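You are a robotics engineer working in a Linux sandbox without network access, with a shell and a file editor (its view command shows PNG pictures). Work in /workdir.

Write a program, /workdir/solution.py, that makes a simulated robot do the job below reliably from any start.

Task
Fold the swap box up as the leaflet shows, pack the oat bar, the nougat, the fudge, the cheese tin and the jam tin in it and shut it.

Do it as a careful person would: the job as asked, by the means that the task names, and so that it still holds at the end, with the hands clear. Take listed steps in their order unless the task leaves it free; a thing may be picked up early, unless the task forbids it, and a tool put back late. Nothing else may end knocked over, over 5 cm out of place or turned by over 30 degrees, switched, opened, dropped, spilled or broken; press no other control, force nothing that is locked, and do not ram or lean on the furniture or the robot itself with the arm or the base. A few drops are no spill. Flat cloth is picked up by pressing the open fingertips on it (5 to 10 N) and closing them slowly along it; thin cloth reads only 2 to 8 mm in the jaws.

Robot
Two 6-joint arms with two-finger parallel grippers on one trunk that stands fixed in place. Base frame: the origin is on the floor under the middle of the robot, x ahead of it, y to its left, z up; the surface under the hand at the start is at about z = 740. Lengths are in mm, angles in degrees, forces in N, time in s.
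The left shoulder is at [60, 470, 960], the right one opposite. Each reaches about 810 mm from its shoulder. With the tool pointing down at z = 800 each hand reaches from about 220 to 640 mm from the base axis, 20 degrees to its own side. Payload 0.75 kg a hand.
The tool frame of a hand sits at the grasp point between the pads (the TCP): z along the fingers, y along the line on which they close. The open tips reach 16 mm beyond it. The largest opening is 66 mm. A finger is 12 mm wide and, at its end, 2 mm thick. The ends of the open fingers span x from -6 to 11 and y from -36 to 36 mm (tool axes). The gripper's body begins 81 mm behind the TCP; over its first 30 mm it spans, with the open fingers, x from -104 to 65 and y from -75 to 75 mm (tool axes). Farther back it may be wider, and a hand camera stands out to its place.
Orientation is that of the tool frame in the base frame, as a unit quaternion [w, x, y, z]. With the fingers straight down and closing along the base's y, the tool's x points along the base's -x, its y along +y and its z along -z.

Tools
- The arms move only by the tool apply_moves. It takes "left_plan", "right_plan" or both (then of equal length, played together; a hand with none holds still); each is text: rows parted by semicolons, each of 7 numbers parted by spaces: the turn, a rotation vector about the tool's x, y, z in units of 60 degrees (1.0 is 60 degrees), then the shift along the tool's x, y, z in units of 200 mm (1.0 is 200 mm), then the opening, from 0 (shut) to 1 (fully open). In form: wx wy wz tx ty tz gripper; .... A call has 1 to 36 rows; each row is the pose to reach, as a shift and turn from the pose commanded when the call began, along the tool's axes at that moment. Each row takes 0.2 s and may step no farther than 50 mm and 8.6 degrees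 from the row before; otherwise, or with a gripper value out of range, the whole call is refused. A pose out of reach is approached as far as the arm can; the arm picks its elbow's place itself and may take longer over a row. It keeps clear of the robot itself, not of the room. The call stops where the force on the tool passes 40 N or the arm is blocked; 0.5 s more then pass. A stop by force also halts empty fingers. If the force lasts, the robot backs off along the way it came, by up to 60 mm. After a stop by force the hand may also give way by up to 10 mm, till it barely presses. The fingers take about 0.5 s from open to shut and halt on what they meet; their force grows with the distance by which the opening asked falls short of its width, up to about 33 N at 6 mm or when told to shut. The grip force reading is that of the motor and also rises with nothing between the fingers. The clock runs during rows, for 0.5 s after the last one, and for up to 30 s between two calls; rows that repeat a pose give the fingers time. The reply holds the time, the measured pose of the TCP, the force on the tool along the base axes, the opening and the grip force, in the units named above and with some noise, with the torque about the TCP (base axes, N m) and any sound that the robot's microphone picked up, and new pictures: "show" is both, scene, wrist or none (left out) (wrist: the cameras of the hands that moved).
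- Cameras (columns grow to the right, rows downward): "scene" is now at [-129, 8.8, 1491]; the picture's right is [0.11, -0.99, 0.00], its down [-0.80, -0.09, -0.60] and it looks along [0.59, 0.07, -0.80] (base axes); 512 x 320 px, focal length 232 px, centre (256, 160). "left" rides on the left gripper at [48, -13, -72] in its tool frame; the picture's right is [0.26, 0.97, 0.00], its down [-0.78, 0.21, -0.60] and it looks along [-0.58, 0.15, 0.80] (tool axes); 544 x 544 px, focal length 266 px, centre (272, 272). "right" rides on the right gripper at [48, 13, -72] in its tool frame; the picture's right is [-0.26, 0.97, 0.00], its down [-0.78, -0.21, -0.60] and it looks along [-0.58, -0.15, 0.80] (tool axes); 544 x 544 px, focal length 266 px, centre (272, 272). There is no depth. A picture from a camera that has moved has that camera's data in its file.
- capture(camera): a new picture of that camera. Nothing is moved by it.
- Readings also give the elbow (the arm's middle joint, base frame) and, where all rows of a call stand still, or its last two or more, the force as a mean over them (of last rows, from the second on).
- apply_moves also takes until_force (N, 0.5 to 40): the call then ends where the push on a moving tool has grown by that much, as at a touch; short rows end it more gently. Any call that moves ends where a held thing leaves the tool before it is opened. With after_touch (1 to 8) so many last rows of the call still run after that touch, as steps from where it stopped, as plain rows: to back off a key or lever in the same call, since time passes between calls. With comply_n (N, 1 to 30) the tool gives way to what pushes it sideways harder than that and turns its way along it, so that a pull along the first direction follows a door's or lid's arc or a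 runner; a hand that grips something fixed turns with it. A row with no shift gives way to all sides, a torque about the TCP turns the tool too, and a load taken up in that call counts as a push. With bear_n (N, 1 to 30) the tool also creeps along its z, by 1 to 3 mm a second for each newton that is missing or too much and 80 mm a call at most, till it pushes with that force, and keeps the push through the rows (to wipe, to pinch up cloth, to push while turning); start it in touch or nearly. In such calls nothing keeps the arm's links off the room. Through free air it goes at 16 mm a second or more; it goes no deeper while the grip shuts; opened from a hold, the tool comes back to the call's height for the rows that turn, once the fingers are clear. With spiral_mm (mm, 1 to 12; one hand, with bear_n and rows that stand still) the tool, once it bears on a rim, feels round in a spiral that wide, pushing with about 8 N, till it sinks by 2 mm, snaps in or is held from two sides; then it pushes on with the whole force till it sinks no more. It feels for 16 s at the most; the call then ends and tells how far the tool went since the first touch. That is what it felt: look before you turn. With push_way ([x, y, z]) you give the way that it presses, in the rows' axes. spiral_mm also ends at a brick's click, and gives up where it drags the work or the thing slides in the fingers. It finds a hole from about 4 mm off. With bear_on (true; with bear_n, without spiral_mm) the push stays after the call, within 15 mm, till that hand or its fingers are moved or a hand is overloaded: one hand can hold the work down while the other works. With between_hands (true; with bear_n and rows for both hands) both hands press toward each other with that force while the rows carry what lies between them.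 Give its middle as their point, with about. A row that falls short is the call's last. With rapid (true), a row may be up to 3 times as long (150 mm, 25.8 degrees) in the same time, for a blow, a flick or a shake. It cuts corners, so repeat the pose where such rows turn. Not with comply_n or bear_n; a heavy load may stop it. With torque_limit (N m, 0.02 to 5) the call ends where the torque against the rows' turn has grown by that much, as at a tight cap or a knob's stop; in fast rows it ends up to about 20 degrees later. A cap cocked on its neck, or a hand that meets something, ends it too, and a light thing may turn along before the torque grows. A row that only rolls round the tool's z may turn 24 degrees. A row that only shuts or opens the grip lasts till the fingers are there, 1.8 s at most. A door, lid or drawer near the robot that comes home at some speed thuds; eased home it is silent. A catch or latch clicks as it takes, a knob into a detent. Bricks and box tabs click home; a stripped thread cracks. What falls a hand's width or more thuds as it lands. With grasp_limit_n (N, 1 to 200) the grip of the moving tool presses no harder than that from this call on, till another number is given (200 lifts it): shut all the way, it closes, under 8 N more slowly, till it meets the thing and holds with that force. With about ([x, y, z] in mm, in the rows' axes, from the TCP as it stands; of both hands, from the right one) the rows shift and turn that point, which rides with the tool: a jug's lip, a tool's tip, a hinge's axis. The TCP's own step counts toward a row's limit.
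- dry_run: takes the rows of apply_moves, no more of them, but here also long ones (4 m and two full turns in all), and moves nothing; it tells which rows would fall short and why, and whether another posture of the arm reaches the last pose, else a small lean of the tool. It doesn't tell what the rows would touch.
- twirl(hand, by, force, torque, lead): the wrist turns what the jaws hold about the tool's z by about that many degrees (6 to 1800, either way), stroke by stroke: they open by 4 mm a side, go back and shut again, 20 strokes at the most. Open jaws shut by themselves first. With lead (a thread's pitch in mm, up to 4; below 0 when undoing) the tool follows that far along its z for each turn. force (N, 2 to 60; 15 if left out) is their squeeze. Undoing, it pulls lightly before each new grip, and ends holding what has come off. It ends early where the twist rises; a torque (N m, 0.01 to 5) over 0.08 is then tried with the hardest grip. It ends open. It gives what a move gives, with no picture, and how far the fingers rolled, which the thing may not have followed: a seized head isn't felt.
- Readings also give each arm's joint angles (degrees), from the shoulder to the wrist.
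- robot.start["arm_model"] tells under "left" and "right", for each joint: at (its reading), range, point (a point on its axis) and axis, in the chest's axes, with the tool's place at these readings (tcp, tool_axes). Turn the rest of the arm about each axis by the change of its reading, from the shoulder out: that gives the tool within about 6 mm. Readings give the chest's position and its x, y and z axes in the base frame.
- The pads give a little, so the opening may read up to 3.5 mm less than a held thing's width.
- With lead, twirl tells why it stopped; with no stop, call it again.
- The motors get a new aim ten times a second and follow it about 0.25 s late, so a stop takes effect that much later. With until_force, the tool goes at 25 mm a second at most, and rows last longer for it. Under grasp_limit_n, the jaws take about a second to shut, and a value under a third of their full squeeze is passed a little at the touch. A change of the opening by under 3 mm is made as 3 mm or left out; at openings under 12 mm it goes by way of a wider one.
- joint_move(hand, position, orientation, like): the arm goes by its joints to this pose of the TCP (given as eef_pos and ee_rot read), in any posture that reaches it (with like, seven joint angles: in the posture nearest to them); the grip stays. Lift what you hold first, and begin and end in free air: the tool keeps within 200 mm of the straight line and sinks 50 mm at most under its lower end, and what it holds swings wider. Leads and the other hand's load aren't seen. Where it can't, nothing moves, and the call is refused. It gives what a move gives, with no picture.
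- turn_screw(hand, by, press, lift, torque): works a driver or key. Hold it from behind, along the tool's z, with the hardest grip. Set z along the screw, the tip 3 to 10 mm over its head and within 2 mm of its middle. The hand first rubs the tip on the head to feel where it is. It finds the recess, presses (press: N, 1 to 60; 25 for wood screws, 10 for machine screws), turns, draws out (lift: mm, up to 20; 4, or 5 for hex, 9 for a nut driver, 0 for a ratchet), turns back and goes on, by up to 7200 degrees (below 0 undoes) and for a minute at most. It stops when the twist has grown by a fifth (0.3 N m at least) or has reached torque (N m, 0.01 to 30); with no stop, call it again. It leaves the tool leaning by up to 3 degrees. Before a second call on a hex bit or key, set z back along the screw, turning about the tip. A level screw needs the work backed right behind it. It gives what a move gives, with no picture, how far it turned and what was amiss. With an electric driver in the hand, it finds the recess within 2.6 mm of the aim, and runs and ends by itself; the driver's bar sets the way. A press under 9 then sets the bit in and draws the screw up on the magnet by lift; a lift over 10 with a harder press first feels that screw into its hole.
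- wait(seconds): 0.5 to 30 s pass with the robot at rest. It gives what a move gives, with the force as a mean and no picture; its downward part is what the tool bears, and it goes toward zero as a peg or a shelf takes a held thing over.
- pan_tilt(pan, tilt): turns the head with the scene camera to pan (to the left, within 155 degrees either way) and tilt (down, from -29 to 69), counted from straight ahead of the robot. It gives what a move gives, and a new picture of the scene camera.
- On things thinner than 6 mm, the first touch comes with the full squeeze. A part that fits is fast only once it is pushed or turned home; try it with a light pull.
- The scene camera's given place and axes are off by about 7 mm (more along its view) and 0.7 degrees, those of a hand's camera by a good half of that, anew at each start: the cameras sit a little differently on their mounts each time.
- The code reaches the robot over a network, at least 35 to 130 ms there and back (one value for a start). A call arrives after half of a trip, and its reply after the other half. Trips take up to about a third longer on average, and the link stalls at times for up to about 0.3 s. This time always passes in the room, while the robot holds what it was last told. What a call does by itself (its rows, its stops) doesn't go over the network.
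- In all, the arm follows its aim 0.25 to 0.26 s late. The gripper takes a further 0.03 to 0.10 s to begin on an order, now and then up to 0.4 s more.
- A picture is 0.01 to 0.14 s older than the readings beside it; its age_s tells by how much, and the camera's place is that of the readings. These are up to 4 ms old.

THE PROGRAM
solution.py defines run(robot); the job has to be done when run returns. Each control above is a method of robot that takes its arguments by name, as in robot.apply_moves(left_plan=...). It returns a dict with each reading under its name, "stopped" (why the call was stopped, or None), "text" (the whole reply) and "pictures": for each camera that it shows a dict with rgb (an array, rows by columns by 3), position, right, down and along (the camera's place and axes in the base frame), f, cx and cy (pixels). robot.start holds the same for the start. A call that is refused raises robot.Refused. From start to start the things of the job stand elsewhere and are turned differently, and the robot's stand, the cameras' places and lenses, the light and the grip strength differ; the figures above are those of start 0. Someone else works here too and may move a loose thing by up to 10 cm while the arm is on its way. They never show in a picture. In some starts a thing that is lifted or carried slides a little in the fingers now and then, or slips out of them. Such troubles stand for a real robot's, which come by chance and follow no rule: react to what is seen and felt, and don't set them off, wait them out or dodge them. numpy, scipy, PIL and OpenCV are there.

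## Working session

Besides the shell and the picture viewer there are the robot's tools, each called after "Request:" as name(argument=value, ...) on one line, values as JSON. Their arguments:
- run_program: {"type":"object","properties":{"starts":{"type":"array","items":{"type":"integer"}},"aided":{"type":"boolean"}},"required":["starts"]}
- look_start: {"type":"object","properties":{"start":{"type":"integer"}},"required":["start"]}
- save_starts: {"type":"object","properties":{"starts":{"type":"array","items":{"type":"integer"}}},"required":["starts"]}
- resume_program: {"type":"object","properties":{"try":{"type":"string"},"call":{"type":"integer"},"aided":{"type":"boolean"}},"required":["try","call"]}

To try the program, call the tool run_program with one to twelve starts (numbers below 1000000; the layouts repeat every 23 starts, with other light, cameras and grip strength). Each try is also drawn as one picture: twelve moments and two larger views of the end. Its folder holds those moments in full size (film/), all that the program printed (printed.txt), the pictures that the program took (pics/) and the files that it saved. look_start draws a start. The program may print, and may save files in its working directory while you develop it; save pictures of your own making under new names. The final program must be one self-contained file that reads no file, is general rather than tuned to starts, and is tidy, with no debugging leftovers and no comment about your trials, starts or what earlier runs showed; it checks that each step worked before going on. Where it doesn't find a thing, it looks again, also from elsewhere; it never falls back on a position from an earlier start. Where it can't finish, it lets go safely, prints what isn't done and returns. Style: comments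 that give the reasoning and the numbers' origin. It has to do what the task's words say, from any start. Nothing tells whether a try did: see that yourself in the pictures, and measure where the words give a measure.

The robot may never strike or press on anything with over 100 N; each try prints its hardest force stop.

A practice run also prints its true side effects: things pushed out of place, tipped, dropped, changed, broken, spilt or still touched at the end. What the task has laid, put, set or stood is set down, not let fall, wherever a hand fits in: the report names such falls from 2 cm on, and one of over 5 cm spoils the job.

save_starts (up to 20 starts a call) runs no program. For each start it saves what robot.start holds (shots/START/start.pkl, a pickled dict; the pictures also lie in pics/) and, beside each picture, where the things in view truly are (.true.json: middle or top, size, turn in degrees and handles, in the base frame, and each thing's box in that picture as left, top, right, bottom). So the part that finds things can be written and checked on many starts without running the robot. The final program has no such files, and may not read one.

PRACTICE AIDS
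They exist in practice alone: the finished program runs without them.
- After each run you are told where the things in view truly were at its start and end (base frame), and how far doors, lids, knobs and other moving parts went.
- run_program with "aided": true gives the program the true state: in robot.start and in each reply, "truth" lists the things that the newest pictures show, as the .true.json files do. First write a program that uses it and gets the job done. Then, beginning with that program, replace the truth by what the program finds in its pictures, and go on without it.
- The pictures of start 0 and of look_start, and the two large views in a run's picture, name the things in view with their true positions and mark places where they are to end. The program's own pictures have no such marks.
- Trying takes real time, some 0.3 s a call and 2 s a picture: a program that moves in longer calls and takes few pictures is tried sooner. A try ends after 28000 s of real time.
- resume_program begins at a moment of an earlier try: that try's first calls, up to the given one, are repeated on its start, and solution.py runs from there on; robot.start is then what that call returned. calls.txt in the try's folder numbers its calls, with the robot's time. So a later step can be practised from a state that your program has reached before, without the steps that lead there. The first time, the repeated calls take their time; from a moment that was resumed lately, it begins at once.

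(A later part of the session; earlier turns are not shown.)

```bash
            self.look(stand)
        raise Trouble("the box can't be held")

    def bring(self, place):
        """Turn and slide the open blank to place."""
        for _ in range(4):
            if abs(self.box.yaw - YAW) > 6:
                self.swing()
            elif not self.lies_at(place, 11):
                self.drag(place)

    def swing(self):
        """Turn the blank by its lid, about the right hand's fingertips."""
        self.rise(self.left)
        self.touch(PIVOT).bear(6, bear_on=True)
        arm = self.touch(SWING)
        for _ in range(4):
            angle = YAW - self.box.yaw
            if abs(angle) < 3:
                break
            angle += 2 * np.sign(angle)     # what the arm's give takes up
            pivot = self.right.tip()
            lever = level(arm.tip() - pivot)
            arm.go(*[Pose(arm.want.p + turned(Z * a) @ lever - lever)
                     for a in np.linspace(0, angle, int(abs(angle) / 1.5) + 2)[1:]],
                   load=unit(np.cross(Z, lever)) * 4 * np.sign(angle) - Z * 15)
            origin = pivot + turned(Z * angle) @ (self.box.origin - pivot)
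            self.box = self.box.placed(origin, self.box.yaw + angle)
            self.look()
        self.rise(arm)

    def drag(self, place):
        """Slide the blank under the left fingertips, which grip it better than the table."""
        self.rise(self.right)
        arm = self.touch(DRAG)
        for _ in range(2):
            shift = np.r_[place, TABLE] - self.box.origin
            if norm(shift) < 8:
                break
            arm.by(shift, load=unit(shift) * 4 - Z * 11, step=8)
            arm.go(load=-Z * 8)
            self.box = self.box.placed(place, self.box.yaw)
            self.look()
        self.rise(arm)

    def astride(self, z, tilt=0, v=-88, opening=0, u=0):
        """The right hand from above, with a finger on either side of the front wall."""
        axes = frame(self.box.way(0, sin(tilt), -cos(tilt)), self.box.way(0, 1))
        return tip_at(self.box.point(u, v, z), axes, opening)

    def pinch_wall(self, u=0):
        """Take the finished front wall, which is the box's one stiff handle."""
        self.rise(self.left)
        self.reach(self.right, self.astride(20, opening=28, u=u))
        self.right.grip(0)
        if not 5 < self.right.pose.w < 14:      # it reads about 9 mm
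            raise Trouble("the front wall isn't in the jaws")

    def release_wall(self):
        self.right.go(load=0)
        self.right.grip(26)
        self.rise(self.right)

    def carry(self, place):
        """Slide the box by its front wall."""
        for _ in range(3):
            if self.lies_at(place, 12, skew=5):
                return
            self.pinch_wall()
            self.box = self.box.placed(place, YAW)
            self.right.go(self.astride(21), step=10, turn=2)
            self.release_wall()
            self.look(OVER_LID)
        if not self.lies_at(place, 20):
            raise Trouble("the box won't go to its place")


class Section:
    """The upright plane across a hinge, in which one finger of an open hand works.

    d leads out from the hinge along the flat panel, z up, and t along the hinge, away
    from the arm. The hand leans that way by lean, which lengthens its reach.
    """

    def __init__(self, box, arm, hinge, outward, finger, lean=0):
        self.arm, self.finger, self.lean = arm, finger, lean
        self.origin, self.out = box.point(*hinge), box.way(*outward)
        along = np.cross(self.out, Z)
        self.along = along * np.sign(along @ (self.origin - SHOULDER[arm.hand]))
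        self.axes = frame(self.along * sin(lean) - Z * cos(lean), self.out * finger)

    def pose(self, d, z, tilt=8, opening=OPEN, t=0):
        point = self.origin + self.out * d + Z * z + self.along * t
        return tip_at(point, turned(np.cross(Z, self.out) * tilt) @ self.axes, opening, self.finger)

    def tip(self):
        """The fingertip's d, z and t."""
        return np.array([self.out, Z, self.along]) @ (self.arm.tip(self.finger) - self.origin)
E
cat > p4.py <<'E'


# A crease resists with about 0.31 N m. It springs all the way back from the first 16
# degrees, and keeps 0.59 of what it is bent beyond them. So a panel that is to stand
# square by itself has to be bent to about 165 degrees.
CREASE_TORQUE = 310.0   # N mm


class Job(Hands):
    """The leaflet's steps. Each method named in steps makes one try and looks at the result."""

    def __init__(self, robot):
        super().__init__(robot)
        self.finished = set()   # hinges felt to have been squeezed flat, and packed things
        self.sightings = {}

    def steps(self):
        """What is to be done, in order: its name, its test, and one try at it."""
        def over(hinge, angle, felt=False):
            return lambda: self.box[hinge] > angle and (not felt or hinge in self.finished)

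        yield "finding the blank", lambda: self.box is not None, self.calibrate
        for su in (RIGHT, LEFT):
            name = f"{NAME_U[su]}_side"
            # From a side that leans out farther, the ears would bar the inner wall.
            yield name, over(name, 79), partial(self.side, su)
        for su, sv in product((LEFT, RIGHT), (BACK, FRONT)):
            name = f"{NAME_U[su]}_{NAME_V[sv]}_ear"
            yield name, over(name, 80, felt=True), partial(self.ear, su, sv)
        yield "front wall", over("front_wall", 27), self.front_wall
        yield "inner wall", self.is_locked, self.inner_wall
        yield "back wall", over("back_wall", 18), self.back_wall
        for su in (RIGHT, LEFT):
            name = f"{NAME_U[su]}_wing"
            yield name, over(name, 75, felt=True), partial(self.wing, su)
        yield "flap", over("flap", 35), self.flap
        for thing in THINGS:
            yield (f"packing the {thing.name}", partial(self.finished.__contains__, thing.name),
                   partial(self.pack, thing))
        yield "shutting the lid", self.is_shut, self.shut

    def achieve(self, done, attempt, tries=8):
        troubled = False
        for tried in range(tries + 1):
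            try:
                if troubled:
                    self.recover()
                    troubled = False
                if done():
                    return True
                if tried < tries:
                    attempt()
            except Trouble as trouble:
                print(f"Backing off: {trouble}")
                troubled = True
        return False

    def leave(self):
        """Let go, and take both hands well away from the box."""
        self.back_off()
        for arm in (self.right, self.left):
            try:
                self.park(arm)
            except Trouble as trouble:
                print(f"The {arm.hand} hand stays where it is: {trouble}")

    # The sides

    def side(self, su):
        name, arm = NAME_U[su], self.left
        self.brace(HOLD_SIDE[su], ABOVE[su], AT_SIDE[su])
        angle = self.box[f"{name}_side"]
        # The right side is the far one: there the hand leans out, and sags more.
        far = su == RIGHT
        if angle < 4:
            self.expected = {f"{name}_side": 8}
            section = Section(self.box, arm, (su * HALF_U, -15), (su, 0), -su, lean=20 * far)
            self.prise(section, WALL, push=13, lift=4 if far else 2)
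        else:
            # Folded so far over, the side bends its ears back against the base.
            self.expected = {f"{name}_side": 89, f"{name}_front_ear": -39, f"{name}_back_ear": -39}
            section = Section(self.box, arm, (su * HALF_U, 35), (su, 0), -su, lean=12 * far)
            self.fold_over(section, angle)
        self.look(ABOVE[su])

    def prise(self, section, length, push, lift=0):
        """Lift a flat panel by friction on its cut edge, so that it stays up by 8 degrees.

        No finger gets under card that lies flat, but one pushed against the edge
        carries it up along its arc, while the other hand takes that push.
        """
        arm, holder, out = section.arm, section.arm.other, section.out
        self.reach(arm, section.pose(length + 6, 12))
        arm.land(3)
        holder.bear(18, side=out * 3, settle=3, bear_on=True)
        arm.bear(5, section.pose(length - 1, section.tip()[1]), side=-out * 8, step=1.5, settle=4)
        # The tip has to leave the table slowly, or it jumps off the 3 mm edge.
        d, z, t = section.tip()
        arm.go(*[section.pose(d, z + up, t=t) for up in (0, 0, 0, .3, .6, .9, 1.2, 1.5, 2, 2.5, 3)],
               load=-out * 8)
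        if push > 9:
            holder.bear(18, side=out * (push - 5), settle=3, bear_on=True)
        arm.go(STAY, STAY, STAY, STAY, load=-out * push)
        d, _, t = section.tip()
        hinge, held = d - length, holder.tip()
        for first, last in ((5, 18), (20, 27), (28, 34)):
            # The upward force that, together with the push, makes the crease's torque.
            up = (CREASE_TORQUE / length - push * sin(0.9 * last)) / cos(0.9 * last)
            angles = np.linspace(first, last, int((last - first) * length / 90) + 2)
            arm.go(*[section.pose(hinge + length * cos(a), z + length * sin(a), t=t) for a in angles],
                   load=-out * push + Z * (up + lift))
            slid = (holder.tip() - held) @ out
            if norm(section.tip()[:2] - [hinge + slid, z]) < length - 9:
                break       # the tip is off the edge
        holder.bear(17, side=out * 3, settle=1, bear_on=True)
        arm.go(section.pose(length + 8, section.tip()[1] + 4), load=0, step=4)
        arm.go(section.pose(length + 8, 50))
        arm.take_height()
        holder.bear(17, Pose(holder.pose.p), settle=2, bear_on=True)

    def fold_over(self, section, start):
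        """Get a finger under a lifted side, and fold that right over onto the base."""
        arm, holder, out = section.arm, section.arm.other, section.out
        low = CARD / 2 + 5 * sin(section.lean)      # a leaning tip touches with its corner

        def behind(angle, radius, opening=30):
            return section.pose(radius * cos(angle) + CARD / 2 * sin(angle),
                                low + radius * sin(angle) - CARD / 2 * cos(angle), 0, opening)

        self.reach(arm, section.pose(WALL + 6, 12, 11))
        arm.land(3)
        table = section.tip()[1]
        holder.bear(18, side=out * 3, settle=2, bear_on=True)
        # At first the edge rides on the finger's face, with the tip this far below it.
        under = min(12, WALL * sin(start))
        arm.go(section.pose(WALL * cos(start), table + WALL * sin(start) - under + 1, 11),
               STAY, STAY, load=-out * 7, step=2 if start < 25 else 5)
        arm.go(*[section.pose(WALL * cos(a), table + WALL * sin(a) - np.interp(a, (30, 65), (under, 14)),
                              np.interp(a, (40, 75), (11, 0)))
                 for a in np.arange(min(start, 60) + 3, 66, 4)], load=-out * 7 + Z * 2)
        # The jaws close meanwhile, to keep the idle finger off the other hand.
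        arm.go(behind(75, 35, OPEN), behind(90, 35, 55), behind(110, 37, 40), step=8, load=-out * 5)
        arm.go(*[behind(a, 40) for a in (120, 130, 140, 150)], step=8, load=-out * 4 - Z * 10)
        for press, angle in ((16, 152), (21, 160), (25, 163)):
            arm.bear(press, Pose(np.r_[behind(angle, 42).p[:2], arm.want.p[2]]), step=3)
            d, z, _ = section.tip()
            if not 0 < bearing(d, z - low) < 158:
                break
        arm.bear(10, settle=4)
        arm.go(*[behind(a, 38) for a in np.linspace(163, 70, 6)], section.pose(30, 65, 0, 30),
               step=15, load=0)
        arm.take_height()
        holder.bear(17, Pose(holder.pose.p), settle=2, bear_on=True)

    # The ears and the wings. They hang on panels that give way to a push, so they are
    # first twisted in the jaws, and then squeezed flat against those panels.

    def ear(self, su, sv):
        side, name = f"{NAME_U[su]}_side", f"{NAME_U[su]}_{NAME_V[sv]}_ear"
        self.brace(HOLD_EAR[su, sv], ABOVE[su], AT_EARS[su])
        box = self.box
        if box[name] < 55:
            self.expected = {side: 87, name: 76}
            self.twist_ear(su, sv, box[name], box[side])
        else:
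            self.expected = {side: 87, name: 93}
            self.squeeze(name, box.point(su * HALF_U, sv * EAR_V, 48), Z, box.way(0, sv),
                         box.way(-su, 0), radius=34, start=72)
        self.look(ABOVE[su])

    def twist_ear(self, su, sv, start, side):
        arm = self.left

        def pinch(angle, opening=0, up=0, side=87):
            # 30 mm out from the hinge, which leans with the side; the pads are 35 mm up.
            u = HALF_U + 35 * cos(side) / sin(side) - 30 * sin(angle)
            roll = max(angle, -20)      # as far as the tool can roll
            axes = frame(-Z, self.box.way(su * sv * cos(roll), sin(roll)))
            return tip_at(self.box.point(su * u, sv * (EAR_V + 30 * cos(angle)), 25 + up),
                          axes, opening)

        self.reach(arm, pinch(start, 36, 35, side))
        arm.go(pinch(start, 36, 0, side), step=12)
        self.pinch_card(arm)
        angles = np.linspace(start, 162, int((162 - start) / 6.5))[1:]
        # An ear that is bent back scrapes on the card below it: carry it a little high.
        arm.go(*[pinch(a, up=3) for a in angles if a < 45], turn=8.2, load=Z * 2)
        arm.go(*[pinch(a) for a in angles if a >= 45], turn=8.2, load=0)
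        arm.go(*[pinch(a) for a in np.linspace(162, 92, 10)[1:]], pinch(90, 24), STAY,
               pinch(90, 24, 35), pinch(90, 24, 70), turn=8.2)

    @staticmethod
    def pinch_card(arm):
        arm.grip(0)
        if not 0.8 < arm.pose.w < 6:        # one layer reads about 2 mm
            raise Trouble("no card is in the jaws")

    def best_roll(self, arm, path):
        """The jaws work either way round: choose the way with the most room."""
        def margin(roll):
            rolled = [Pose(p, R @ roll, w) for p, R, w in path]
            body = min((middles[10:, 2] - radii[10:]).min()
                       for middles, radii in (spheres(arm.hand, pose) for pose in rolled))
            return min(arm.room(rolled), arm.gap(rolled), body - TABLE - 50)

        return max((np.eye(3), turned(Z * 180)), key=margin)

    def squeeze(self, name, end, toward, flat, inward, radius, start, lean=0, offset=0, aside=0):
        """Catch a half folded tab and its panel between the fingers, and shut them.

        end is the end of the hinge and toward leads along that to the hand. The tab
        points along flat at 0 degrees and along inward at 90. Fingertips are given in
        these two directions, the one behind the panel first. The hand leans inward by
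        lean, works offset farther in, and comes and goes by way of aside.
        """
        arm, roll = self.left, np.eye(3)

        def fingers(back, front, up=-28, opening=None, leant=1, out=0, shift=offset):
            back, front = (end + toward * up + flat * (a + out) + inward * (b + shift)
                           for a, b in (back, front))
            axes = frame(inward * sin(lean * leant) - toward * cos(lean * leant), front - back)
            return tip_at((back + front) / 2, axes @ roll,
                          min(OPEN, norm(front - back)) if opening is None else opening)

        def on_tab(angle):
            return radius * cos(angle) + CARD * sin(angle), radius * sin(angle) - CARD * cos(angle)

        edge, panel = on_tab(start)[0], (-radius, -CARD)
        first, last = ((-10, -32), (edge + 20, radius - 7)), (panel, (-radius, 15))
        roll = self.best_roll(arm, [fingers(*first, out=aside), fingers(*last)])
        self.reach(arm, fingers(*first, 45, OPEN, out=aside, shift=0))
        arm.go(fingers(*first, opening=OPEN, out=aside, shift=0),
               fingers(*first, opening=OPEN, shift=0), step=15)
        arm.go(fingers((-14, -5), (edge + 18, radius - 3)), step=6, turn=5)
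        arm.drive(fingers((-20, -5), on_tab(92)), fingers(panel, on_tab(125), leant=0.5),
                  step=6, turn=5, within=5, most=8)
        arm.go(fingers(panel, on_tab(145), opening=0, leant=0), fingers(*last, opening=0, leant=0),
               STAY, STAY, STAY, load=0, grasp_limit_n=200)
        if 3.2 < arm.pose.w < 9:            # two layers read 4 to 6 mm
            self.finished.add(name)
        wide = partial(fingers, (0, -30), (0, 36), leant=0, shift=0)
        arm.go(fingers(*last, opening=30, leant=0), wide(), wide(out=aside), wide(55, out=aside),
               step=15)

    def wing(self, su):
        name, arm = f"{NAME_U[su]}_wing", self.left
        self.carry(AT_LID)
        self.brace(HOLD_LID, OVER_LID)
        box = self.box
        hinge, along, inward = box.lid_frame(box["back_wall"], box["lid"])
        flat, roll = box.way(su, 0), np.eye(3)
        hinge = hinge + flat * WING_U

        def pinch(angle, opening=0, up=152):
            point = hinge + along * up + (flat * cos(angle) + inward * sin(angle)) * 26
            return tip_at(point, frame(-along, flat * sin(angle) - inward * cos(angle)) @ roll, opening)

        start = box[name]
        self.expected = {"back_wall": box["back_wall"], name: 60 if start < 40 else 92}
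        if start < 40:
            roll = self.best_roll(arm, [pinch(a) for a in np.linspace(start, 125, 5)])
            self.reach(arm, pinch(start, OPEN, 215))
            arm.go(pinch(start, OPEN), step=15)
            self.pinch_card(arm)
            arm.go(*[pinch(a) for a in np.linspace(start, 125, 18)[1:]], turn=8.2)
            arm.go(*[pinch(a) for a in np.linspace(125, 70, 8)[1:]], pinch(70, 30), STAY,
                   pinch(70, 30, 235), turn=8.2)
        else:       # the flap is in the way from above, so the hand comes in from the side
            self.squeeze(name, hinge + along * 170, along, flat, inward, radius=25, start=60,
                         lean=3, offset=10, aside=24)
        self.look(OVER_LID)

    # The front wall

    def before_front(self, d, z, opening, tilt, finger=-1):
        """The right hand with a fingertip d before the front hinge. Finger -1 is the outer one."""
        axes = self.astride(0, tilt).R
        return tip_at(self.box.point(0, -HALF_V - d, z), axes, opening, finger)

    def front_wall(self):
        """Bend the front wall up, with the wall top and the inner wall still in line with it."""
        arm, length = self.right, 101.5
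        self.brace(HOLD_FRONT, FROM_FRONT, AT_FRONT)
        if self.box["front_wall"] < 4:
            self.expected = {"front_wall": 9}
            self.prise(Section(self.box, arm, (0, -HALF_V), (0, -1), -1), length, push=8)
        else:
            self.expected = {"front_wall": 33}
            fork = partial(self.before_front, opening=50, tilt=42)
            self.reach(arm, fork(length + 10, 14))
            arm.land(3)
            table = self.box.local(arm.tip(-1))[2]
            arm.go(fork(length + 10, table + 1), fork(96, table + 1), fork(90, table + 6),
                   load=self.box.way(0, 2), step=5)
            # The finger slides in toward the hinge as it rises, to bend that crease alone.
            arm.go(*[fork(r * cos(a), r * sin(a)) for a, r in
                     ((15, 86), (30, 78), (45, 62), (60, 46), (72, 42), (82, 42))], step=8)
            arm.go(fork(35, 30), fork(95, 30), fork(130, 60), load=0, step=15)
            arm.take_height()
        self.look(FROM_FRONT)

    def is_locked(self):
        return self.link.clicks >= 2 and self.box["front_wall"] > 80

    def inner_wall(self):
        """Roll the inner wall over the ears, until both its tabs click into the base."""
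        arm = self.right
        self.brace(HOLD_FRONT, FROM_FRONT, AT_LOCK)
        wall, top, inner = (self.box[hinge] for hinge in ("front_wall", "wall_top", "inner_wall"))
        self.expected = {"front_wall": 89, "wall_top": 82, "inner_wall": 97}
        if wall > 75 and top + inner > 140:
            self.reach(arm, self.astride(12, 0, -83, 36))
        else:
            self.roll_inner_wall(wall, top, wall + top + inner)
        arm.go(self.astride(12, 0, -81, 29), self.astride(5, 0, -81, 29), step=6, load=0)
        arm.land()
        arm.bear(3)
        # Squeezing the foot of the walls and rocking the hand works the tabs to their slots.
        z = self.box.local(arm.tip())[2] + 1
        arm.go(self.astride(z, -6, -84), STAY, STAY, STAY, load=0, grasp_limit_n=200)
        for tilt in (6, -10, 6, -10, 10, -12):
            if self.link.clicks < 2:
                arm.go(self.astride(z, tilt, -87), turn=4)
        arm.go(self.astride(z, 0, -87))
        arm.go(Pose(w=30), STAY, STAY, self.astride(66, 0, -87, 30))
        if self.link.clicks >= 2:
            # The inner wall is now out of sight, and held where the tabs put it.
            self.box = self.box.bent(**self.expected)
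            self.expected = {"front_wall": 89}
        self.look(FROM_FRONT)

    def roll_inner_wall(self, wall, top, slope):
        """The inner finger leads the inner wall round, and the outer one backs the front wall.

        slope is the inner wall's angle to the table. The ears stop the wall top at 97
        degrees and the sides stop the front wall at 90, so each crease bends in turn.
        """
        arm = self.right

        def on_inner(wall, top, slope, radius=32, off=2.5):
            bends = np.array([wall, wall + top, slope, slope - 90])
            lengths = np.array([WALL, WALL_TOP, radius, off])
            return np.array([lengths @ cos(bends), CARD / 2 + lengths @ sin(bends)])

        def leading(wall, top, slope):
            return self.before_front(*on_inner(wall, top, slope), 20 + wall / 3, 35, finger=1)

        outside = on_inner(wall, top, slope, off=10) + [30, 0]
        self.reach(arm, self.before_front(*outside, 20, 35, finger=1))
        arm.go(leading(wall, top, slope), leading(max(wall, 55), max(top, 8), max(slope, 71)),
               leading(75, max(top, 8), max(slope, 91)), leading(90, max(top, 14), max(slope, 116)),
               step=8, load=self.box.way(0, 3))
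        for outer, top, slope, radius in (((14, 44), 45, 148, 32), ((7, 36), 75, 179, 32),
                                          ((5, 26), 97, 215, 33), ((5, 18), 97, 245, 36)):
            span = on_inner(90, top, slope, radius) - outer
            arm.drive(self.before_front(*outer, norm(span), bearing(-span[0], span[1])),
                      step=5, load=self.box.way(0, sin(slope), cos(slope)) * 6, most=14)

    # The back wall and the flap

    def from_behind(self, point, slope, opening=OPEN, finger=1):
        """The left hand, pointing down a panel of that slope. Finger 1 is the one below it."""
        axes = frame(-self.box.way(0, cos(slope), sin(slope)), self.box.way(0, sin(slope), -cos(slope)))
        return tip_at(point, axes, opening, finger)

    def back_wall(self):
        """Tip the box forward to lift the lid, fork that, and raise the back wall with it.

        The long lid bends the back wall's crease before its own. That one is left
        unbent until the end: once it is soft, the lid would fold too early.
        """
        left, right = self.left, self.right
        self.carry(AT_LID)
        self.park(left)
        self.pinch_wall(40)
        box, grip = self.box, self.astride(20, u=40)
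        self.expected = {"back_wall": 28}

        def tipped(angle):
            turn, edge = turned(box.way(angle, 0)), box.point(0, -HALF_V - CARD / 2)
            return Pose(edge + turn @ (grip.p - edge), turn @ grip.R, 0)

        def lifting(slope):
            hinge, along, inward = box.lid_frame(min(slope, 90), max(slope - 90, 0))
            return self.from_behind(hinge + along * 183 - inward * 2 + box.way(-40, 0), min(slope + 8, 85))

        right.go(*[tipped(a) for a in (5, 10, 15, 20)])
        # The flap's end is now 115 mm up, and 3.5 mm more for each degree of the back wall.
        fork = self.from_behind(box.point(-40, 300, 98 + 3.5 * box["back_wall"]), 35)
        left.jump(moved(fork, Z * 150 - fork.R[:, 2] * 60))
        left.go(moved(fork, -fork.R[:, 2] * 60), fork)
        right.go(*[tipped(a) for a in (15, 10, 5, 0, -3)], load=-Z * 8)
        left.go(*[lifting(slope) for slope in range(30, 101, 5)])
        left.go(*[lifting(slope) for slope in range(100, 24, -8)])
        left.go(moved(left.want, box.way(0, 8, -12)), moved(left.want, box.way(0, 75, 15)))
        right.go(tipped(0), load=0)
        self.release_wall()
        self.look(OVER_LID)

    def flap(self):
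        arm = self.left
        self.carry(AT_LID)
        self.brace(HOLD_LID, OVER_LID)
        box = self.box
        start = box["flap"], box["back_wall"], box["lid"]

        def pinch(flap, back_wall, lid, opening=0, radius=14):
            hinge, along, inward = box.lid_frame(back_wall, lid)
            point = hinge + along * LID + (along * cos(flap) + inward * sin(flap)) * radius
            return self.from_behind(point, back_wall + lid + flap, opening, 0)

        self.expected = {"back_wall": 27, "flap": 56}
        self.reach(arm, pinch(*start, OPEN, 70))
        arm.go(pinch(*start, OPEN), step=15)
        self.pinch_card(arm)
        arm.go(*[pinch(*angles) for angles in np.linspace(start, (115, 24, 3), 17)[1:]], turn=8.2)
        arm.go(pinch(85, 25, 2), pinch(58, 26, 0), pinch(58, 26, 0, 40), STAY,
               pinch(58, 26, 0, 40, 75), turn=8.2)
        self.look(OVER_LID)

    # Packing

    def search(self, thing):
        """Look over the table and into the box, noting also the things still to come."""
        aims = [(330, -250), (500, -250), tuple(self.box.origin[:2]), (400, -400), (400, -100),
                (250, -250), (600, -250)]
        for k, aim in enumerate(aims):
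            self.aim_camera(self.right, np.r_[aim, TABLE], 330, (8, 0, 0) if k != 2 else (25, 60, 0))
            view = self.view(self.right)
            for other in THINGS:
                known = self.sightings.get(other.name)
                if other.name not in self.finished and (not known or known.mark < 0.7):
                    seen = sight(view, other, np.r_[aim, TABLE + THING_HEIGHT + 1], (150, 240))
                    if seen.mark > (known.mark if known else 0.5):
                        self.sightings[other.name] = seen
            if thing.name in self.sightings and self.sightings[thing.name].mark > 0.65:
                break
        if thing.name not in self.sightings:
            raise Trouble(f"the {thing.name} isn't in sight")

    def inspect(self, thing, grasp, near):
        """Look at a thing from 62 mm behind its grasp, where it shows between the fingers."""
        arm, hover = self.right, Pose(grasp.p - grasp.R[:, 2] * 62, grasp.R, OPEN)
        if norm(arm.want.p - hover.p) > 20:
            self.reach(arm, hover)
        arm.go(hover, STAY)
        view = self.view(arm)
        for half in (24, 130):
            seen = sight(view, thing, near, (half, half))
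            if seen.mark > 0.5:
                return seen
        return None

    def plan(self, thing, seen):
        """A grasp of the thing and the pose that sets it down level, both within reach.

        The jaws close across a bar. The hand leans along it as far as the reach calls
        for, and across it only if it must; more than 15 degrees would miss its side.
        A thing that can't go straight to its slot is first moved to a free place.
        """
        arm, opening = self.right, min(OPEN, thing.size[1] + 26)

        def grasp(top, heading, along, across):
            axes = turned(Z * (heading - 90)) @ turned(-Y * across) @ leaning(along, 90)
            # The lower fingertip ends 2 to 4 mm over the ground.
            depth = THING_HEIGHT / 2 - max(4, 2 + opening / 2 * sin(abs(across)))
            return tip_at(top - Z * THING_HEIGHT / 2 - axes[:, 2] * depth / axes[2, 2], axes, opening)

        others = [s.top for name, s in self.sightings.items() if name != thing.name]
        spare = max(grid((400, -260, TABLE + THING_HEIGHT), (60, 90), 30),
                    key=lambda place: min([norm(place - top) for top in others], default=0))
        slot = self.box.point(*thing.slot, CARD + THING_HEIGHT)
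        headings = range(-150, 181, 30) if is_tin(thing) else (seen.heading, seen.heading + 180)
        leans = list(product(range(0, 36, 5), (0,) if is_tin(thing) else (0, -8, 8, -15, 15)))
        # A tin lies so near the front wall that the fingers can't lean back far.
        for top, turn, most in ((slot, self.box.yaw, 15 if is_tin(thing) else 35), (spare, 0, 35)):
            for heading, (along, across) in sorted(product(headings, leans), key=lambda option: (
                    option[1][0] + 2.5 * abs(option[1][1]) - 4 * sin(option[0]))):
                pick, put = grasp(seen.top, heading, along, across), grasp(top, 90 + turn, along, across)
                over = between(moved(pick, Z * 75), moved(put, Z * 75), 300, 45)
                if along <= most and arm.room([moved(pick, Z * 75), pick, *over, put]) > 0:
                    return pick, put, top
        raise Trouble(f"the {thing.name} is out of reach")

    def is_stowed(self, thing, seen):
        """Near its slot, and clear of where the wings and the flap come down."""
        u, v, _ = self.box.local(seen.top + top_outline(thing, seen.heading)[0]).T
        return (np.abs(u).max() < 89 and -74 < v.min() and v.max() < 92
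                and norm(self.box.local(seen.top)[:2] - thing.slot) < 18)

    def pack(self, thing):
        arm = self.right
        self.carry(AT_PACK)
        if norm(self.left.want.p - PARKED["left"]) > 20:
            self.park(self.left)
        if thing.name not in self.sightings:
            self.search(thing)
        seen = self.sightings.pop(thing.name)
        pick, put, top = self.plan(thing, seen)

        # It may have been moved since: the last look comes just before the grasp.
        now = self.inspect(thing, pick, seen.top)
        if now is None:
            return
        if self.is_stowed(thing, now):
            return self.finished.add(thing.name)
        turn = (now.heading - seen.heading + 90) % 180 - 90
        if norm(now.top - seen.top) > 15 or abs(turn) > 15:
            self.sightings[thing.name] = now
            return
        turn = turned(Z * turn)
        pick = Pose(now.top + turn @ (pick.p - seen.top), turn @ pick.R, pick.w)
        arm.go(moved(pick, -pick.R[:, 2] * 25), pick, step=12)
        arm.grip(0, force=thing.grip)
        width = arm.pose.w
        if abs(width - thing.size[1]) > 7:
            raise Trouble(f"the {thing.name} isn't in the jaws")

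        # 75 mm clear the front wall. A bar goes down 12 mm before its place, past the ears.
        arm.carrying, put = True, put._replace(w=0)
        early = self.box.way(0, 0 if is_tin(thing) else -12)
        arm.by(Z * 75)
        self.check_held(thing, width)
        arm.go(moved(put, early + Z * 72), moved(put, early + Z * 22), moved(put, Z * 18), step=20)
        self.check_held(thing, width)
        arm.land(3)
        arm.carrying = False
        arm.go(Pose(w=min(OPEN, width + 8)), STAY, load=0)
        arm.by(-put.R[:, 2] * 62, step=15)
        arm.take_height()
        now = self.inspect(thing, put, top)
        if now and self.is_stowed(thing, now):
            self.finished.add(thing.name)
        elif now:
            self.sightings[thing.name] = now

    def check_held(self, thing, width):
        if self.right.pose.w < width - 6:
            raise Trouble(f"the {thing.name} has slipped out")

    # Shutting

    def is_shut(self):
        return self.box["back_wall"] > 80 and self.box["back_wall"] + self.box["lid"] > 177

    def shut(self):
        """Swing the lid over, tuck its flap in behind the inner wall and press it home."""
        left, right = self.left, self.right
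        self.look(OVER_LID)
        self.carry(AT_PACK)
        slope = self.box["back_wall"] + self.box["lid"]
        self.expected = {"back_wall": 88, "lid": 94, "flap": 85}
        if slope < 100:
            self.swing_lid()
        else:
            self.reach(right, self.on_lid(slope - 5, gap=35))
        if slope < 165:
            self.tuck_flap(slope if slope >= 100 else 156)
        right.go(self.on_lid(179, flap=0), step=5)
        right.land(12)
        right.bear(20)
        self.leave()
        self.link.call("wait", seconds=3)       # a lid that doesn't hold has risen by then
        self.look(FROM_FRONT)

    def swing_lid(self):
        """The left fingertips raise the back wall by the lid, and bend that to 66 degrees."""
        left, right, box = self.left, self.right, self.box

        def pushing(back_wall, lid, slope, up, gap=CARD):
            hinge, along, inward = box.lid_frame(back_wall, lid)
            return tip_at(hinge + along * up - inward * gap, leaning(90 - slope, box.yaw - 90))

        # A lid that has been bent before is pushed near its hinge, so that it stays straight.
        lid = box["lid"]
        start = box["back_wall"], lid, 22, 152 if lid < 10 else 50
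        self.park(left)
        self.pinch_wall()
        first = pushing(*start, gap=12)
        self.reach(left, moved(first, box.way(0, 55, 15)))
        left.go(first)
        right.go(load=-Z * 4)
        left.go(*[pushing(*step) for step in np.linspace(start, (90, max(lid, 8), 26, start[3] - 12), 10)],
                pushing(90, max(lid, 18), 28, 140), step=12)
        # The right hand leans out of the lid's way, and stays as a stop for the box.
        right.go(self.before_front(2, 20, 32, 0), STAY,
                 *[self.before_front(2 + tilt / 60, 20 + 0.3 * tilt, 32, tilt) for tilt in (15, 30, 45, 55)],
                 load=0)
        left.go(*[pushing(90, max(lid, angle), 26 + angle / 4, up)
                  for angle, up in ((28, 138), (40, 132), (50, 120), (60, 105))], step=10)
        right.by(box.way(0, -70, 10))
        left.go(pushing(90, 66, 42, 100), step=5)
        right.go(tip_at(box.point(0, -150, 160), self.on_lid(156).R), self.on_lid(156, gap=35),
                 self.on_lid(161), step=20)
        left.go(pushing(90, 66, 42, 100, gap=50), tip_at(box.point(0, 135, 110), left.want.R))

    def on_lid(self, slope, flap=None, lean=30, gap=3.5):
        """The right hand with a finger on the lid and, given its angle, one on the flap.

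        Both are 28 mm from the flap's crease, on the outside.
        """
        hinge, along, inward = self.box.lid_frame(90, slope - 90)
        crease = hinge + along * LID
        upper = crease - along * 28 - inward * gap
        if flap is None:
            return tip_at(upper, self.astride(0, lean).R)
        lower = (crease + (along * cos(flap) + inward * sin(flap)) * 28
                 + (along * sin(flap) - inward * cos(flap)) * 3.5)
        span = upper - lower
        return tip_at((upper + lower) / 2, frame(np.cross(span, self.box.way(1, 0)), span), norm(span))

    def tuck_flap(self, slope):
        """With the left hand as a stop behind the box, push the flap in and lower the lid."""
        left, right, box = self.left, self.right, self.box
        right.go(*[self.on_lid(s) for s in np.arange(slope, 161, 5)], self.on_lid(161), step=10)
        stop = partial(tip_at, axes=leaning(10, box.yaw - 90, 180), opening=OPEN)
        left.jump(stop(box.point(0, 135, 110)))
        left.go(stop(box.point(0, 125, 12)), stop(box.point(0, 100, 12)), step=15)
        left.land(8)
        left.go(load=box.way(0, -5, -18))
        right.go(self.on_lid(161, lean=10), self.on_lid(161, 20), self.on_lid(161, 50), step=8, turn=5)
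        # At 112 degrees the flap's end passes inside the inner wall.
        right.drive(*[self.on_lid(161, flap) for flap in (65, 80, 95, 112)], step=5, turn=5,
                    load=box.way(0, 8), most=20)
        right.go(self.on_lid(166, 112), self.on_lid(171, 112), step=4)
        right.go(self.on_lid(171, 90), self.on_lid(172, 55), self.on_lid(173, 30), self.on_lid(176, 10),
                 step=5, turn=5, load=0)


def run(robot):
    job = Job(robot)
    steps = list(job.steps())
    for k, (_, done, attempt) in enumerate(steps):
        if not job.achieve(done, attempt):
            print("Not done: " + ", ".join(name.replace("_", " ") for name, *_ in steps[k:]))
            break
    else:
        print("The box is folded, packed and shut.")
    job.leave()
E
cat > dev.py <<'E'


# ======================= development hooks (not part of the final program) =======================
import sys,os,pickle,copy,time
np.set_printoptions(precision=1,suppress=True,linewidth=200)
SHORT=dict(zip(INDEX,'Ls Lfe Lbe Rs Rfe Rbe fw wt iw bw lid flap Lw Rw'.split()))
TN={'swap box '+k.replace('_',' ').replace('flap','lid flap').replace(' wing',' lid wing'):k for k in INDEX}
class D: n=0; job=None; true={k:0 for k in INDEX}; shown=dict(true); fresh=set(); tpose=np.zeros(3); gauge=np.zeros(3); things={}; pics=[]; hist={}; step=0; tilt=0; lastbox=None
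def log(*a):
    with open('log.txt','a') as f: print(*a,file=f)
def note(r):
    T={t['name']:t for t in r.get('truth') or []}
    for n,t in T.items():
        if n in TN and 'now' in t: D.true[TN[n]]=t['now']; D.fresh.add(TN[n])
        if n in [x.name for x in THINGS]: D.things[n]=t
    if 'swap box' in T:
        import lib; O,B=lib.boxpose(r); D.tpose=np.r_[O[:2],bearing(*B[:2,0])]; D.tilt=T['swap box']['tilt']
def changes():
    o=' '.join(f'{SHORT[k]}={v:.0f}' for k,v in D.true.items() if abs(v-D.shown[k])>1.5); D.shown={k:v if abs(v-D.shown[k])>1.5 else D.shown[k] for k,v in D.true.items()}
    if D.lastbox is None or np.abs(D.tpose-D.lastbox).max()>2: o+=f' box{D.tpose.round().astype(int)}'; D.lastbox=D.tpose
    return o+(f' TILT{D.tilt:.0f}' if D.tilt>2 else '')
def where():
    f=sys._getframe(2); o=[]
    while f:
        if isinstance(f.f_locals.get('self'),Hands) and f.f_code.co_name not in('achieve','dev_achieve','dev_look'): o.append(f'{f.f_code.co_name}:{f.f_lineno}' if not o else f.f_code.co_name)
        f=f.f_back
    return o
_call=Link.call
def dev_call(self,name,**kw):
    r=_call(self,name,**kw); D.n+=1; note(r); j=D.job; w=where(); import lib
    a=j.left if 'left_plan' in kw else j.right; B=j.box.axes if j.box else np.eye(3); ch=changes(); x=lib.extra(r)
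    quiet=w and w[0].split(':')[0] in('reach','rise','park','aim_camera','calibrate','touch','brace')
    if ch or x or not quiet: log(f"#{D.n} {'<'.join(w[:2])} {a.hand[0].upper()} e{np.round((a.pose.p-a.want.p)@B).astype(int)} F{np.round(np.array(r[a.hand+'_force'])@B).astype(int)} w{a.pose.w:.1f} {ch}"+(' !!'+x[:170] if x else ''))
    q=a.q
    if name=='apply_moves' and min(*(q-LOWEST),*(HIGHEST-q))<2.5: log('  LIMIT',q)
    return r
Link.call=dev_call
def dev_picture(self,camera):
    r=self.robot.capture(camera=camera); note(r); return r['pictures'][camera]
Link.picture=dev_picture
_vinit=View.__init__
def dev_vinit(self,lens,picture,q=None,pressing=False): D.pics.append((lens.name,picture,q,pressing)); _vinit(self,lens,picture,q,pressing)
View.__init__=dev_vinit
def keep(tag,**d):
    j=D.job; os.makedirs('looks',exist_ok=True)
    pickle.dump(dict(d,shots=D.pics,lenses={l.name:(l.errors,l.card,l.table) for l in(j.scene,j.left.lens,j.right.lens)},true=dict(D.true),fresh=set(D.fresh),tpose=D.tpose,gauge=D.gauge,things=dict(D.things)),open(f'looks/{D.n:04d}_{tag}.pkl','wb')); D.pics=[]
_cal=Hands.calibrate
def dev_cal(self):
    D.pics=[]; _cal(self)
    if self.box: D.gauge=self.box.state[:3]-D.tpose
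    keep('cal'); log('cal',self.box and self.box.state[:3],D.tpose,D.share,self.scene.errors,self.left.lens.errors,self.right.lens.errors)
Hands.calibrate=dev_cal
_agree=agreement
def agreement(views): D.share=' '.join(f'{v.met}/{v.seen}' for v in views); return _agree(views)
_look=Hands.look
def dev_look(self,stand=None):
    D.pics=[]; prior,exp=self.box.state,dict(self.expected); v=self.view
    def view(arm=None):
        if arm is None: D.fresh=set()
        return v(arm)
    self.view=view
    try: _look(self,stand)
    finally:
        del self.view; keep('look',prior=prior,expected=exp,got=self.box.state); d=self.box.state[:3]-D.tpose-D.gauge
        bad=np.abs(d).max()>4 or any(k in D.fresh and abs(self.box[k]-D.true[k])>5 for k in INDEX if k in exp)
        log(f"#{D.n} look {self.box.state[:3].round().astype(int)} d{d} {D.share} "+' '.join(f"{SHORT[k]}:{self.box[k]:.0f}/{D.true[k]:.0f}{'' if k in D.fresh else '?'}" for k in exp),changes(),'BADLOOK'*int(bad))
Hands.look=dev_look
_sight=sight
def sight(view,thing,middle,half):
    s=_sight(view,thing,middle,half); t=D.things.get(thing.name); j=D.job
    if D.pics: keep('thing',name=thing.name,middle=middle,half=half,box=j.box.state)
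    if s.mark>.3 or half[0]<140: log(f"#{D.n} sight {thing.name} {s.top[:2]} {s.heading:.0f} mark {s.mark:.2f} uv{j.box.local(s.top)[:2].round()}",t and f"d{s.top[:2]-t['centre'][:2]-D.gauge[:2]} z{t['centre'][2]} yaw{t['yaw']} tilt{t.get('tilt')}")
    return s
_recover=Hands.recover
_tinit=Trouble.__init__
def dev_trouble(self,*a): log(f'#{D.n} TROUBLE',*a,where()[:3]); _tinit(self,*a)
Trouble.__init__=dev_trouble
def snapshot(j):
    return copy.deepcopy(dict(t=j.link.last['t'],step=D.step,clicks=j.link.clicks,box=j.box and j.box.state,expected=j.expected,finished=j.finished,sightings={k:tuple(v) for k,v in j.sightings.items()},
      lenses=[(l.errors,l.card,l.table) for l in(j.scene,j.left.lens,j.right.lens)],arms=[(tuple(a.want),tuple(a.command),a.way,a.load,a.carrying) for a in(j.left,j.right)],D=(D.n,D.true,D.shown,D.tpose,D.gauge,D.things)))
def run(robot):
    j=D.job=Job(robot); first=0; note(robot.start)
    if robot.start['t']>0:
        H=pickle.load(open(open('/workdir/resume.txt').read().split()[0]+'/state.pkl','rb')); s=min(H.values(),key=lambda s:abs(s['t']-robot.start['t']))
        first=s['step']; j.link.clicks=s['clicks']; j.box=Box(s['box']); j.expected=s['expected']; j.finished=s['finished']; j.sightings={k:Sighting(*v) for k,v in s['sightings'].items()}
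        for l,v in zip((j.scene,j.left.lens,j.right.lens),s['lenses']): l.errors,l.card,l.table=v
        for a,(w,c,a.way,a.load,a.carrying) in zip((j.left,j.right),s['arms']): a.want,a.command=Pose(*w),Pose(*c)
        D.n,D.true,D.shown,D.tpose,D.gauge,D.things=s['D']; D.hist={k:v for k,v in H.items() if k<=D.n}
    steps=list(j.steps())
    try:
        for k,(name,done,attempt) in list(enumerate(steps))[first:]:
            D.step=k; log(f'== {k} {name} @{D.n} t{j.link.last["t"]:.0f}')
            def marked():
                D.hist[D.n]=snapshot(j); log(f'-- try @{D.n}'); attempt()
            if not j.achieve(done,marked): print('NOT DONE',k,name,'@',D.n); log('NOT DONE'); break
        else: print('DONE'); log('== DONE')
        j.leave()
    finally: pickle.dump(D.hist,open('state.pkl','wb'))
E
cd /workdir && cat > build.sh <<'E'
#!/bin/bash
# build.sh dev|final
cd /workdir; cat src/p[1-4].py > final.py
if [ "$1" = final ]; then cp final.py solution.py; else (cat final.py; echo "import sys; sys.path.insert(0,'/workdir')"; cat src/dev.py) > solution.py; fi
E
chmod +x build.sh; ./build.sh dev; python3 -c "import final" && wc final.py
cat > fake2.py <<'E'
"""offline stand-in for final.py: follows commands exactly, warns on reach / joint limits / clearances"""
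import sys,json,pickle,copy,numpy as np
import final as F
from final import *
np.set_printoptions(precision=0,suppress=True,linewidth=200)
F.STIFFNESS*=8
class Fake:
    class Refused(Exception): pass
    def __init__(s,start):
        s.start=pickle.load(open(f'/workdir/shots/{start}/start.pkl','rb')); s.T={t['name']:t for t in json.load(open(f'/workdir/shots/{start}/pics/000_scene.true.json'))['things']}
        s.st={h:Pose(np.array(s.start[h+'_eef_pos']),Rotation.from_quat(np.roll(s.start[h+'_ee_rot'],-1)).as_matrix(),66.) for h in SIDE}; s.n=s.t=0; s.said={}; s.q={h:inverse(h,*s.st[h][:2]) for h in SIDE}
    def chk(s,w):
        for h in SIDE:
            q=inverse(h,*s.st[h][:2],s.q[h])
            if q is None: w['reach '+h]=s.st[h].p; continue
            if np.abs(q-s.q[h]).max()>45: w['jerk '+h]=q-s.q[h]
            s.q[h]=q
            if min(*(q-LOWEST),*(HIGHEST-q))<3 or q[2]>152: w['joint '+h]=q
            P,r=spheres(h,s.st[h]); d=norm(np.maximum(P[:,[0,2]]-DECK,0))-r
            for k,z,lim in(('table',(P[10:,2]-r[10:]).min()-740,22),('parts',(P[:,2]-r+999*(P[:,1]+r<400)).min()-740,50),('deck',d.min(),10)):
                if z<lim: w[k+' '+h]=min(z,w.get(k+' '+h,99))
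        (P,r),(Q,t)=[spheres(h,s.st[h]) for h in SIDE]; d=(norm(P[:,None]-Q)-r[:,None]-t).min()
        if d<12: w['hands']=min(d,w.get('hands',99))
    def rep(s,w):
        s.n+=1; f=sys._getframe(); o=[]
        while f:
            if isinstance(f.f_locals.get('self'),Hands): o.append(f'{f.f_code.co_name}:{f.f_lineno}')
            f=f.f_back
        for k,v in w.items():
            if s.n-s.said.get(k,-99)>6: print('  WARN',s.n,o[:3],k,np.round(v,0))
            s.said[k]=s.n
        r=dict(s.start); r.update(stopped=None,text='click' if o and o[0].startswith('inner_wall') else '',t=s.t); names=[x.split(':')[0] for x in o]
        for h in SIDE:
            p,R,g=s.st[h]; q=s.q[h]; k=-SIDE[h]
            if g<1: g=9 if 'pinch_wall' in names else 5 if 'squeeze' in names else s.width if 'pack' in names and h=='right' else 2
            r.update({h+'_eef_pos':p,h+'_ee_rot':np.roll(Rotation.from_matrix(R).as_quat(),1),h+'_grip_width':g,h+'_joint angles':[k*q[0],q[1],0,q[2],k*q[3],q[4],k*q[5]]})
        return r
    def apply_moves(s,left_plan=None,right_plan=None,**kw):
        h='left' if left_plan else 'right'; p0,R0,_=s.st[h]; w={}; prev=np.zeros(7)
        for r in np.array([[float(v) for v in r.split()] for r in (left_plan or right_plan).split(';')]):
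            assert norm(r[3:6]-prev[3:6])*200<50.01 and norm(turn_of(turned(prev[:3]*60).T@turned(r[:3]*60)))<8.6; prev=r
            p,R,g=p0+R0@r[3:6]*200,R0@turned(r[:3]*60),r[6]*66
            if 'bear_n' in kw: p[2]+=743-min((p+R@[0,k*g/2,16])[2] for k in(-1,1))
            s.st[h]=Pose(p,R,g); s.chk(w); s.t+=.2
        s.t+=.5
        return s.rep(w)
    def wait(s,seconds): return s.rep({})
    def pan_tilt(s,**kw): return s.rep({})
class J(Job):
    skew=0
    def calibrate(s):
        t=s.link.robot.T['swap box']; s.park(s.right); s.park(s.left)
        for a in s.arms.values():
            for x,y,z,*l in CALIBRATION[a.hand]: a.jump(Pose(np.array([x,y,TABLE+z]),leaning(*l),OPEN))
            s.park(a)
        s.box=Box(np.r_[t['centre'][:2],t['yaw'],np.zeros(14)])
    def drag(s,place): super().drag(place); s.box=s.box.placed(s.box.origin,YAW+s.skew)
    def look(s,stand=None):
        if stand: s.aim_camera(s.arms[stand.hand],s.box.point(stand.u,stand.v),*stand[3:])
        s.box=s.box.bent(**s.expected); s.expected={}
    def view(s,arm=None): return None
    def pack(s,t): s.link.robot.width=t.size[1]; super().pack(t)
    def inspect(s,thing,grasp,near): s.cur=Sighting(near,90 if near[1]>-50 else s.link.robot.T.get(thing.name,{'yaw':90})['yaw'],1); r=super().inspect(thing,grasp,near); s.cur=None; return r
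def fsight(view,thing,middle,half):
    if getattr(job,'cur',None): return job.cur
    t=job.link.robot.T.get(thing.name,{'centre':[400,-300],'yaw':90}); return Sighting(np.r_[t['centre'][:2],759],t['yaw'],1)
F.sight=fsight
if __name__=='__main__':
    f=Fake(int(sys.argv[1])); job=J(f); job.skew=float(sys.argv[2]) if len(sys.argv)>2 else 0
    for name,done,attempt in job.steps():
        if not job.achieve(done,attempt,4): print('NOT DONE',name); break
    job.leave(); print('calls',f.n,'t',round(f.t))
E
export OMP_NUM_THREADS=1; time python3 fake2.py 11
```

```text
 1930 11520 90238 final.py
  WARN 453 ['squeeze:1523', 'wing:1560', 'achieve:1343'] joint left [ 10.  22. 153. -78.  65. 125.]
calls 596 t 1081
real	0m11.243s
user	0m10.632s
sys	0m0.050s
```

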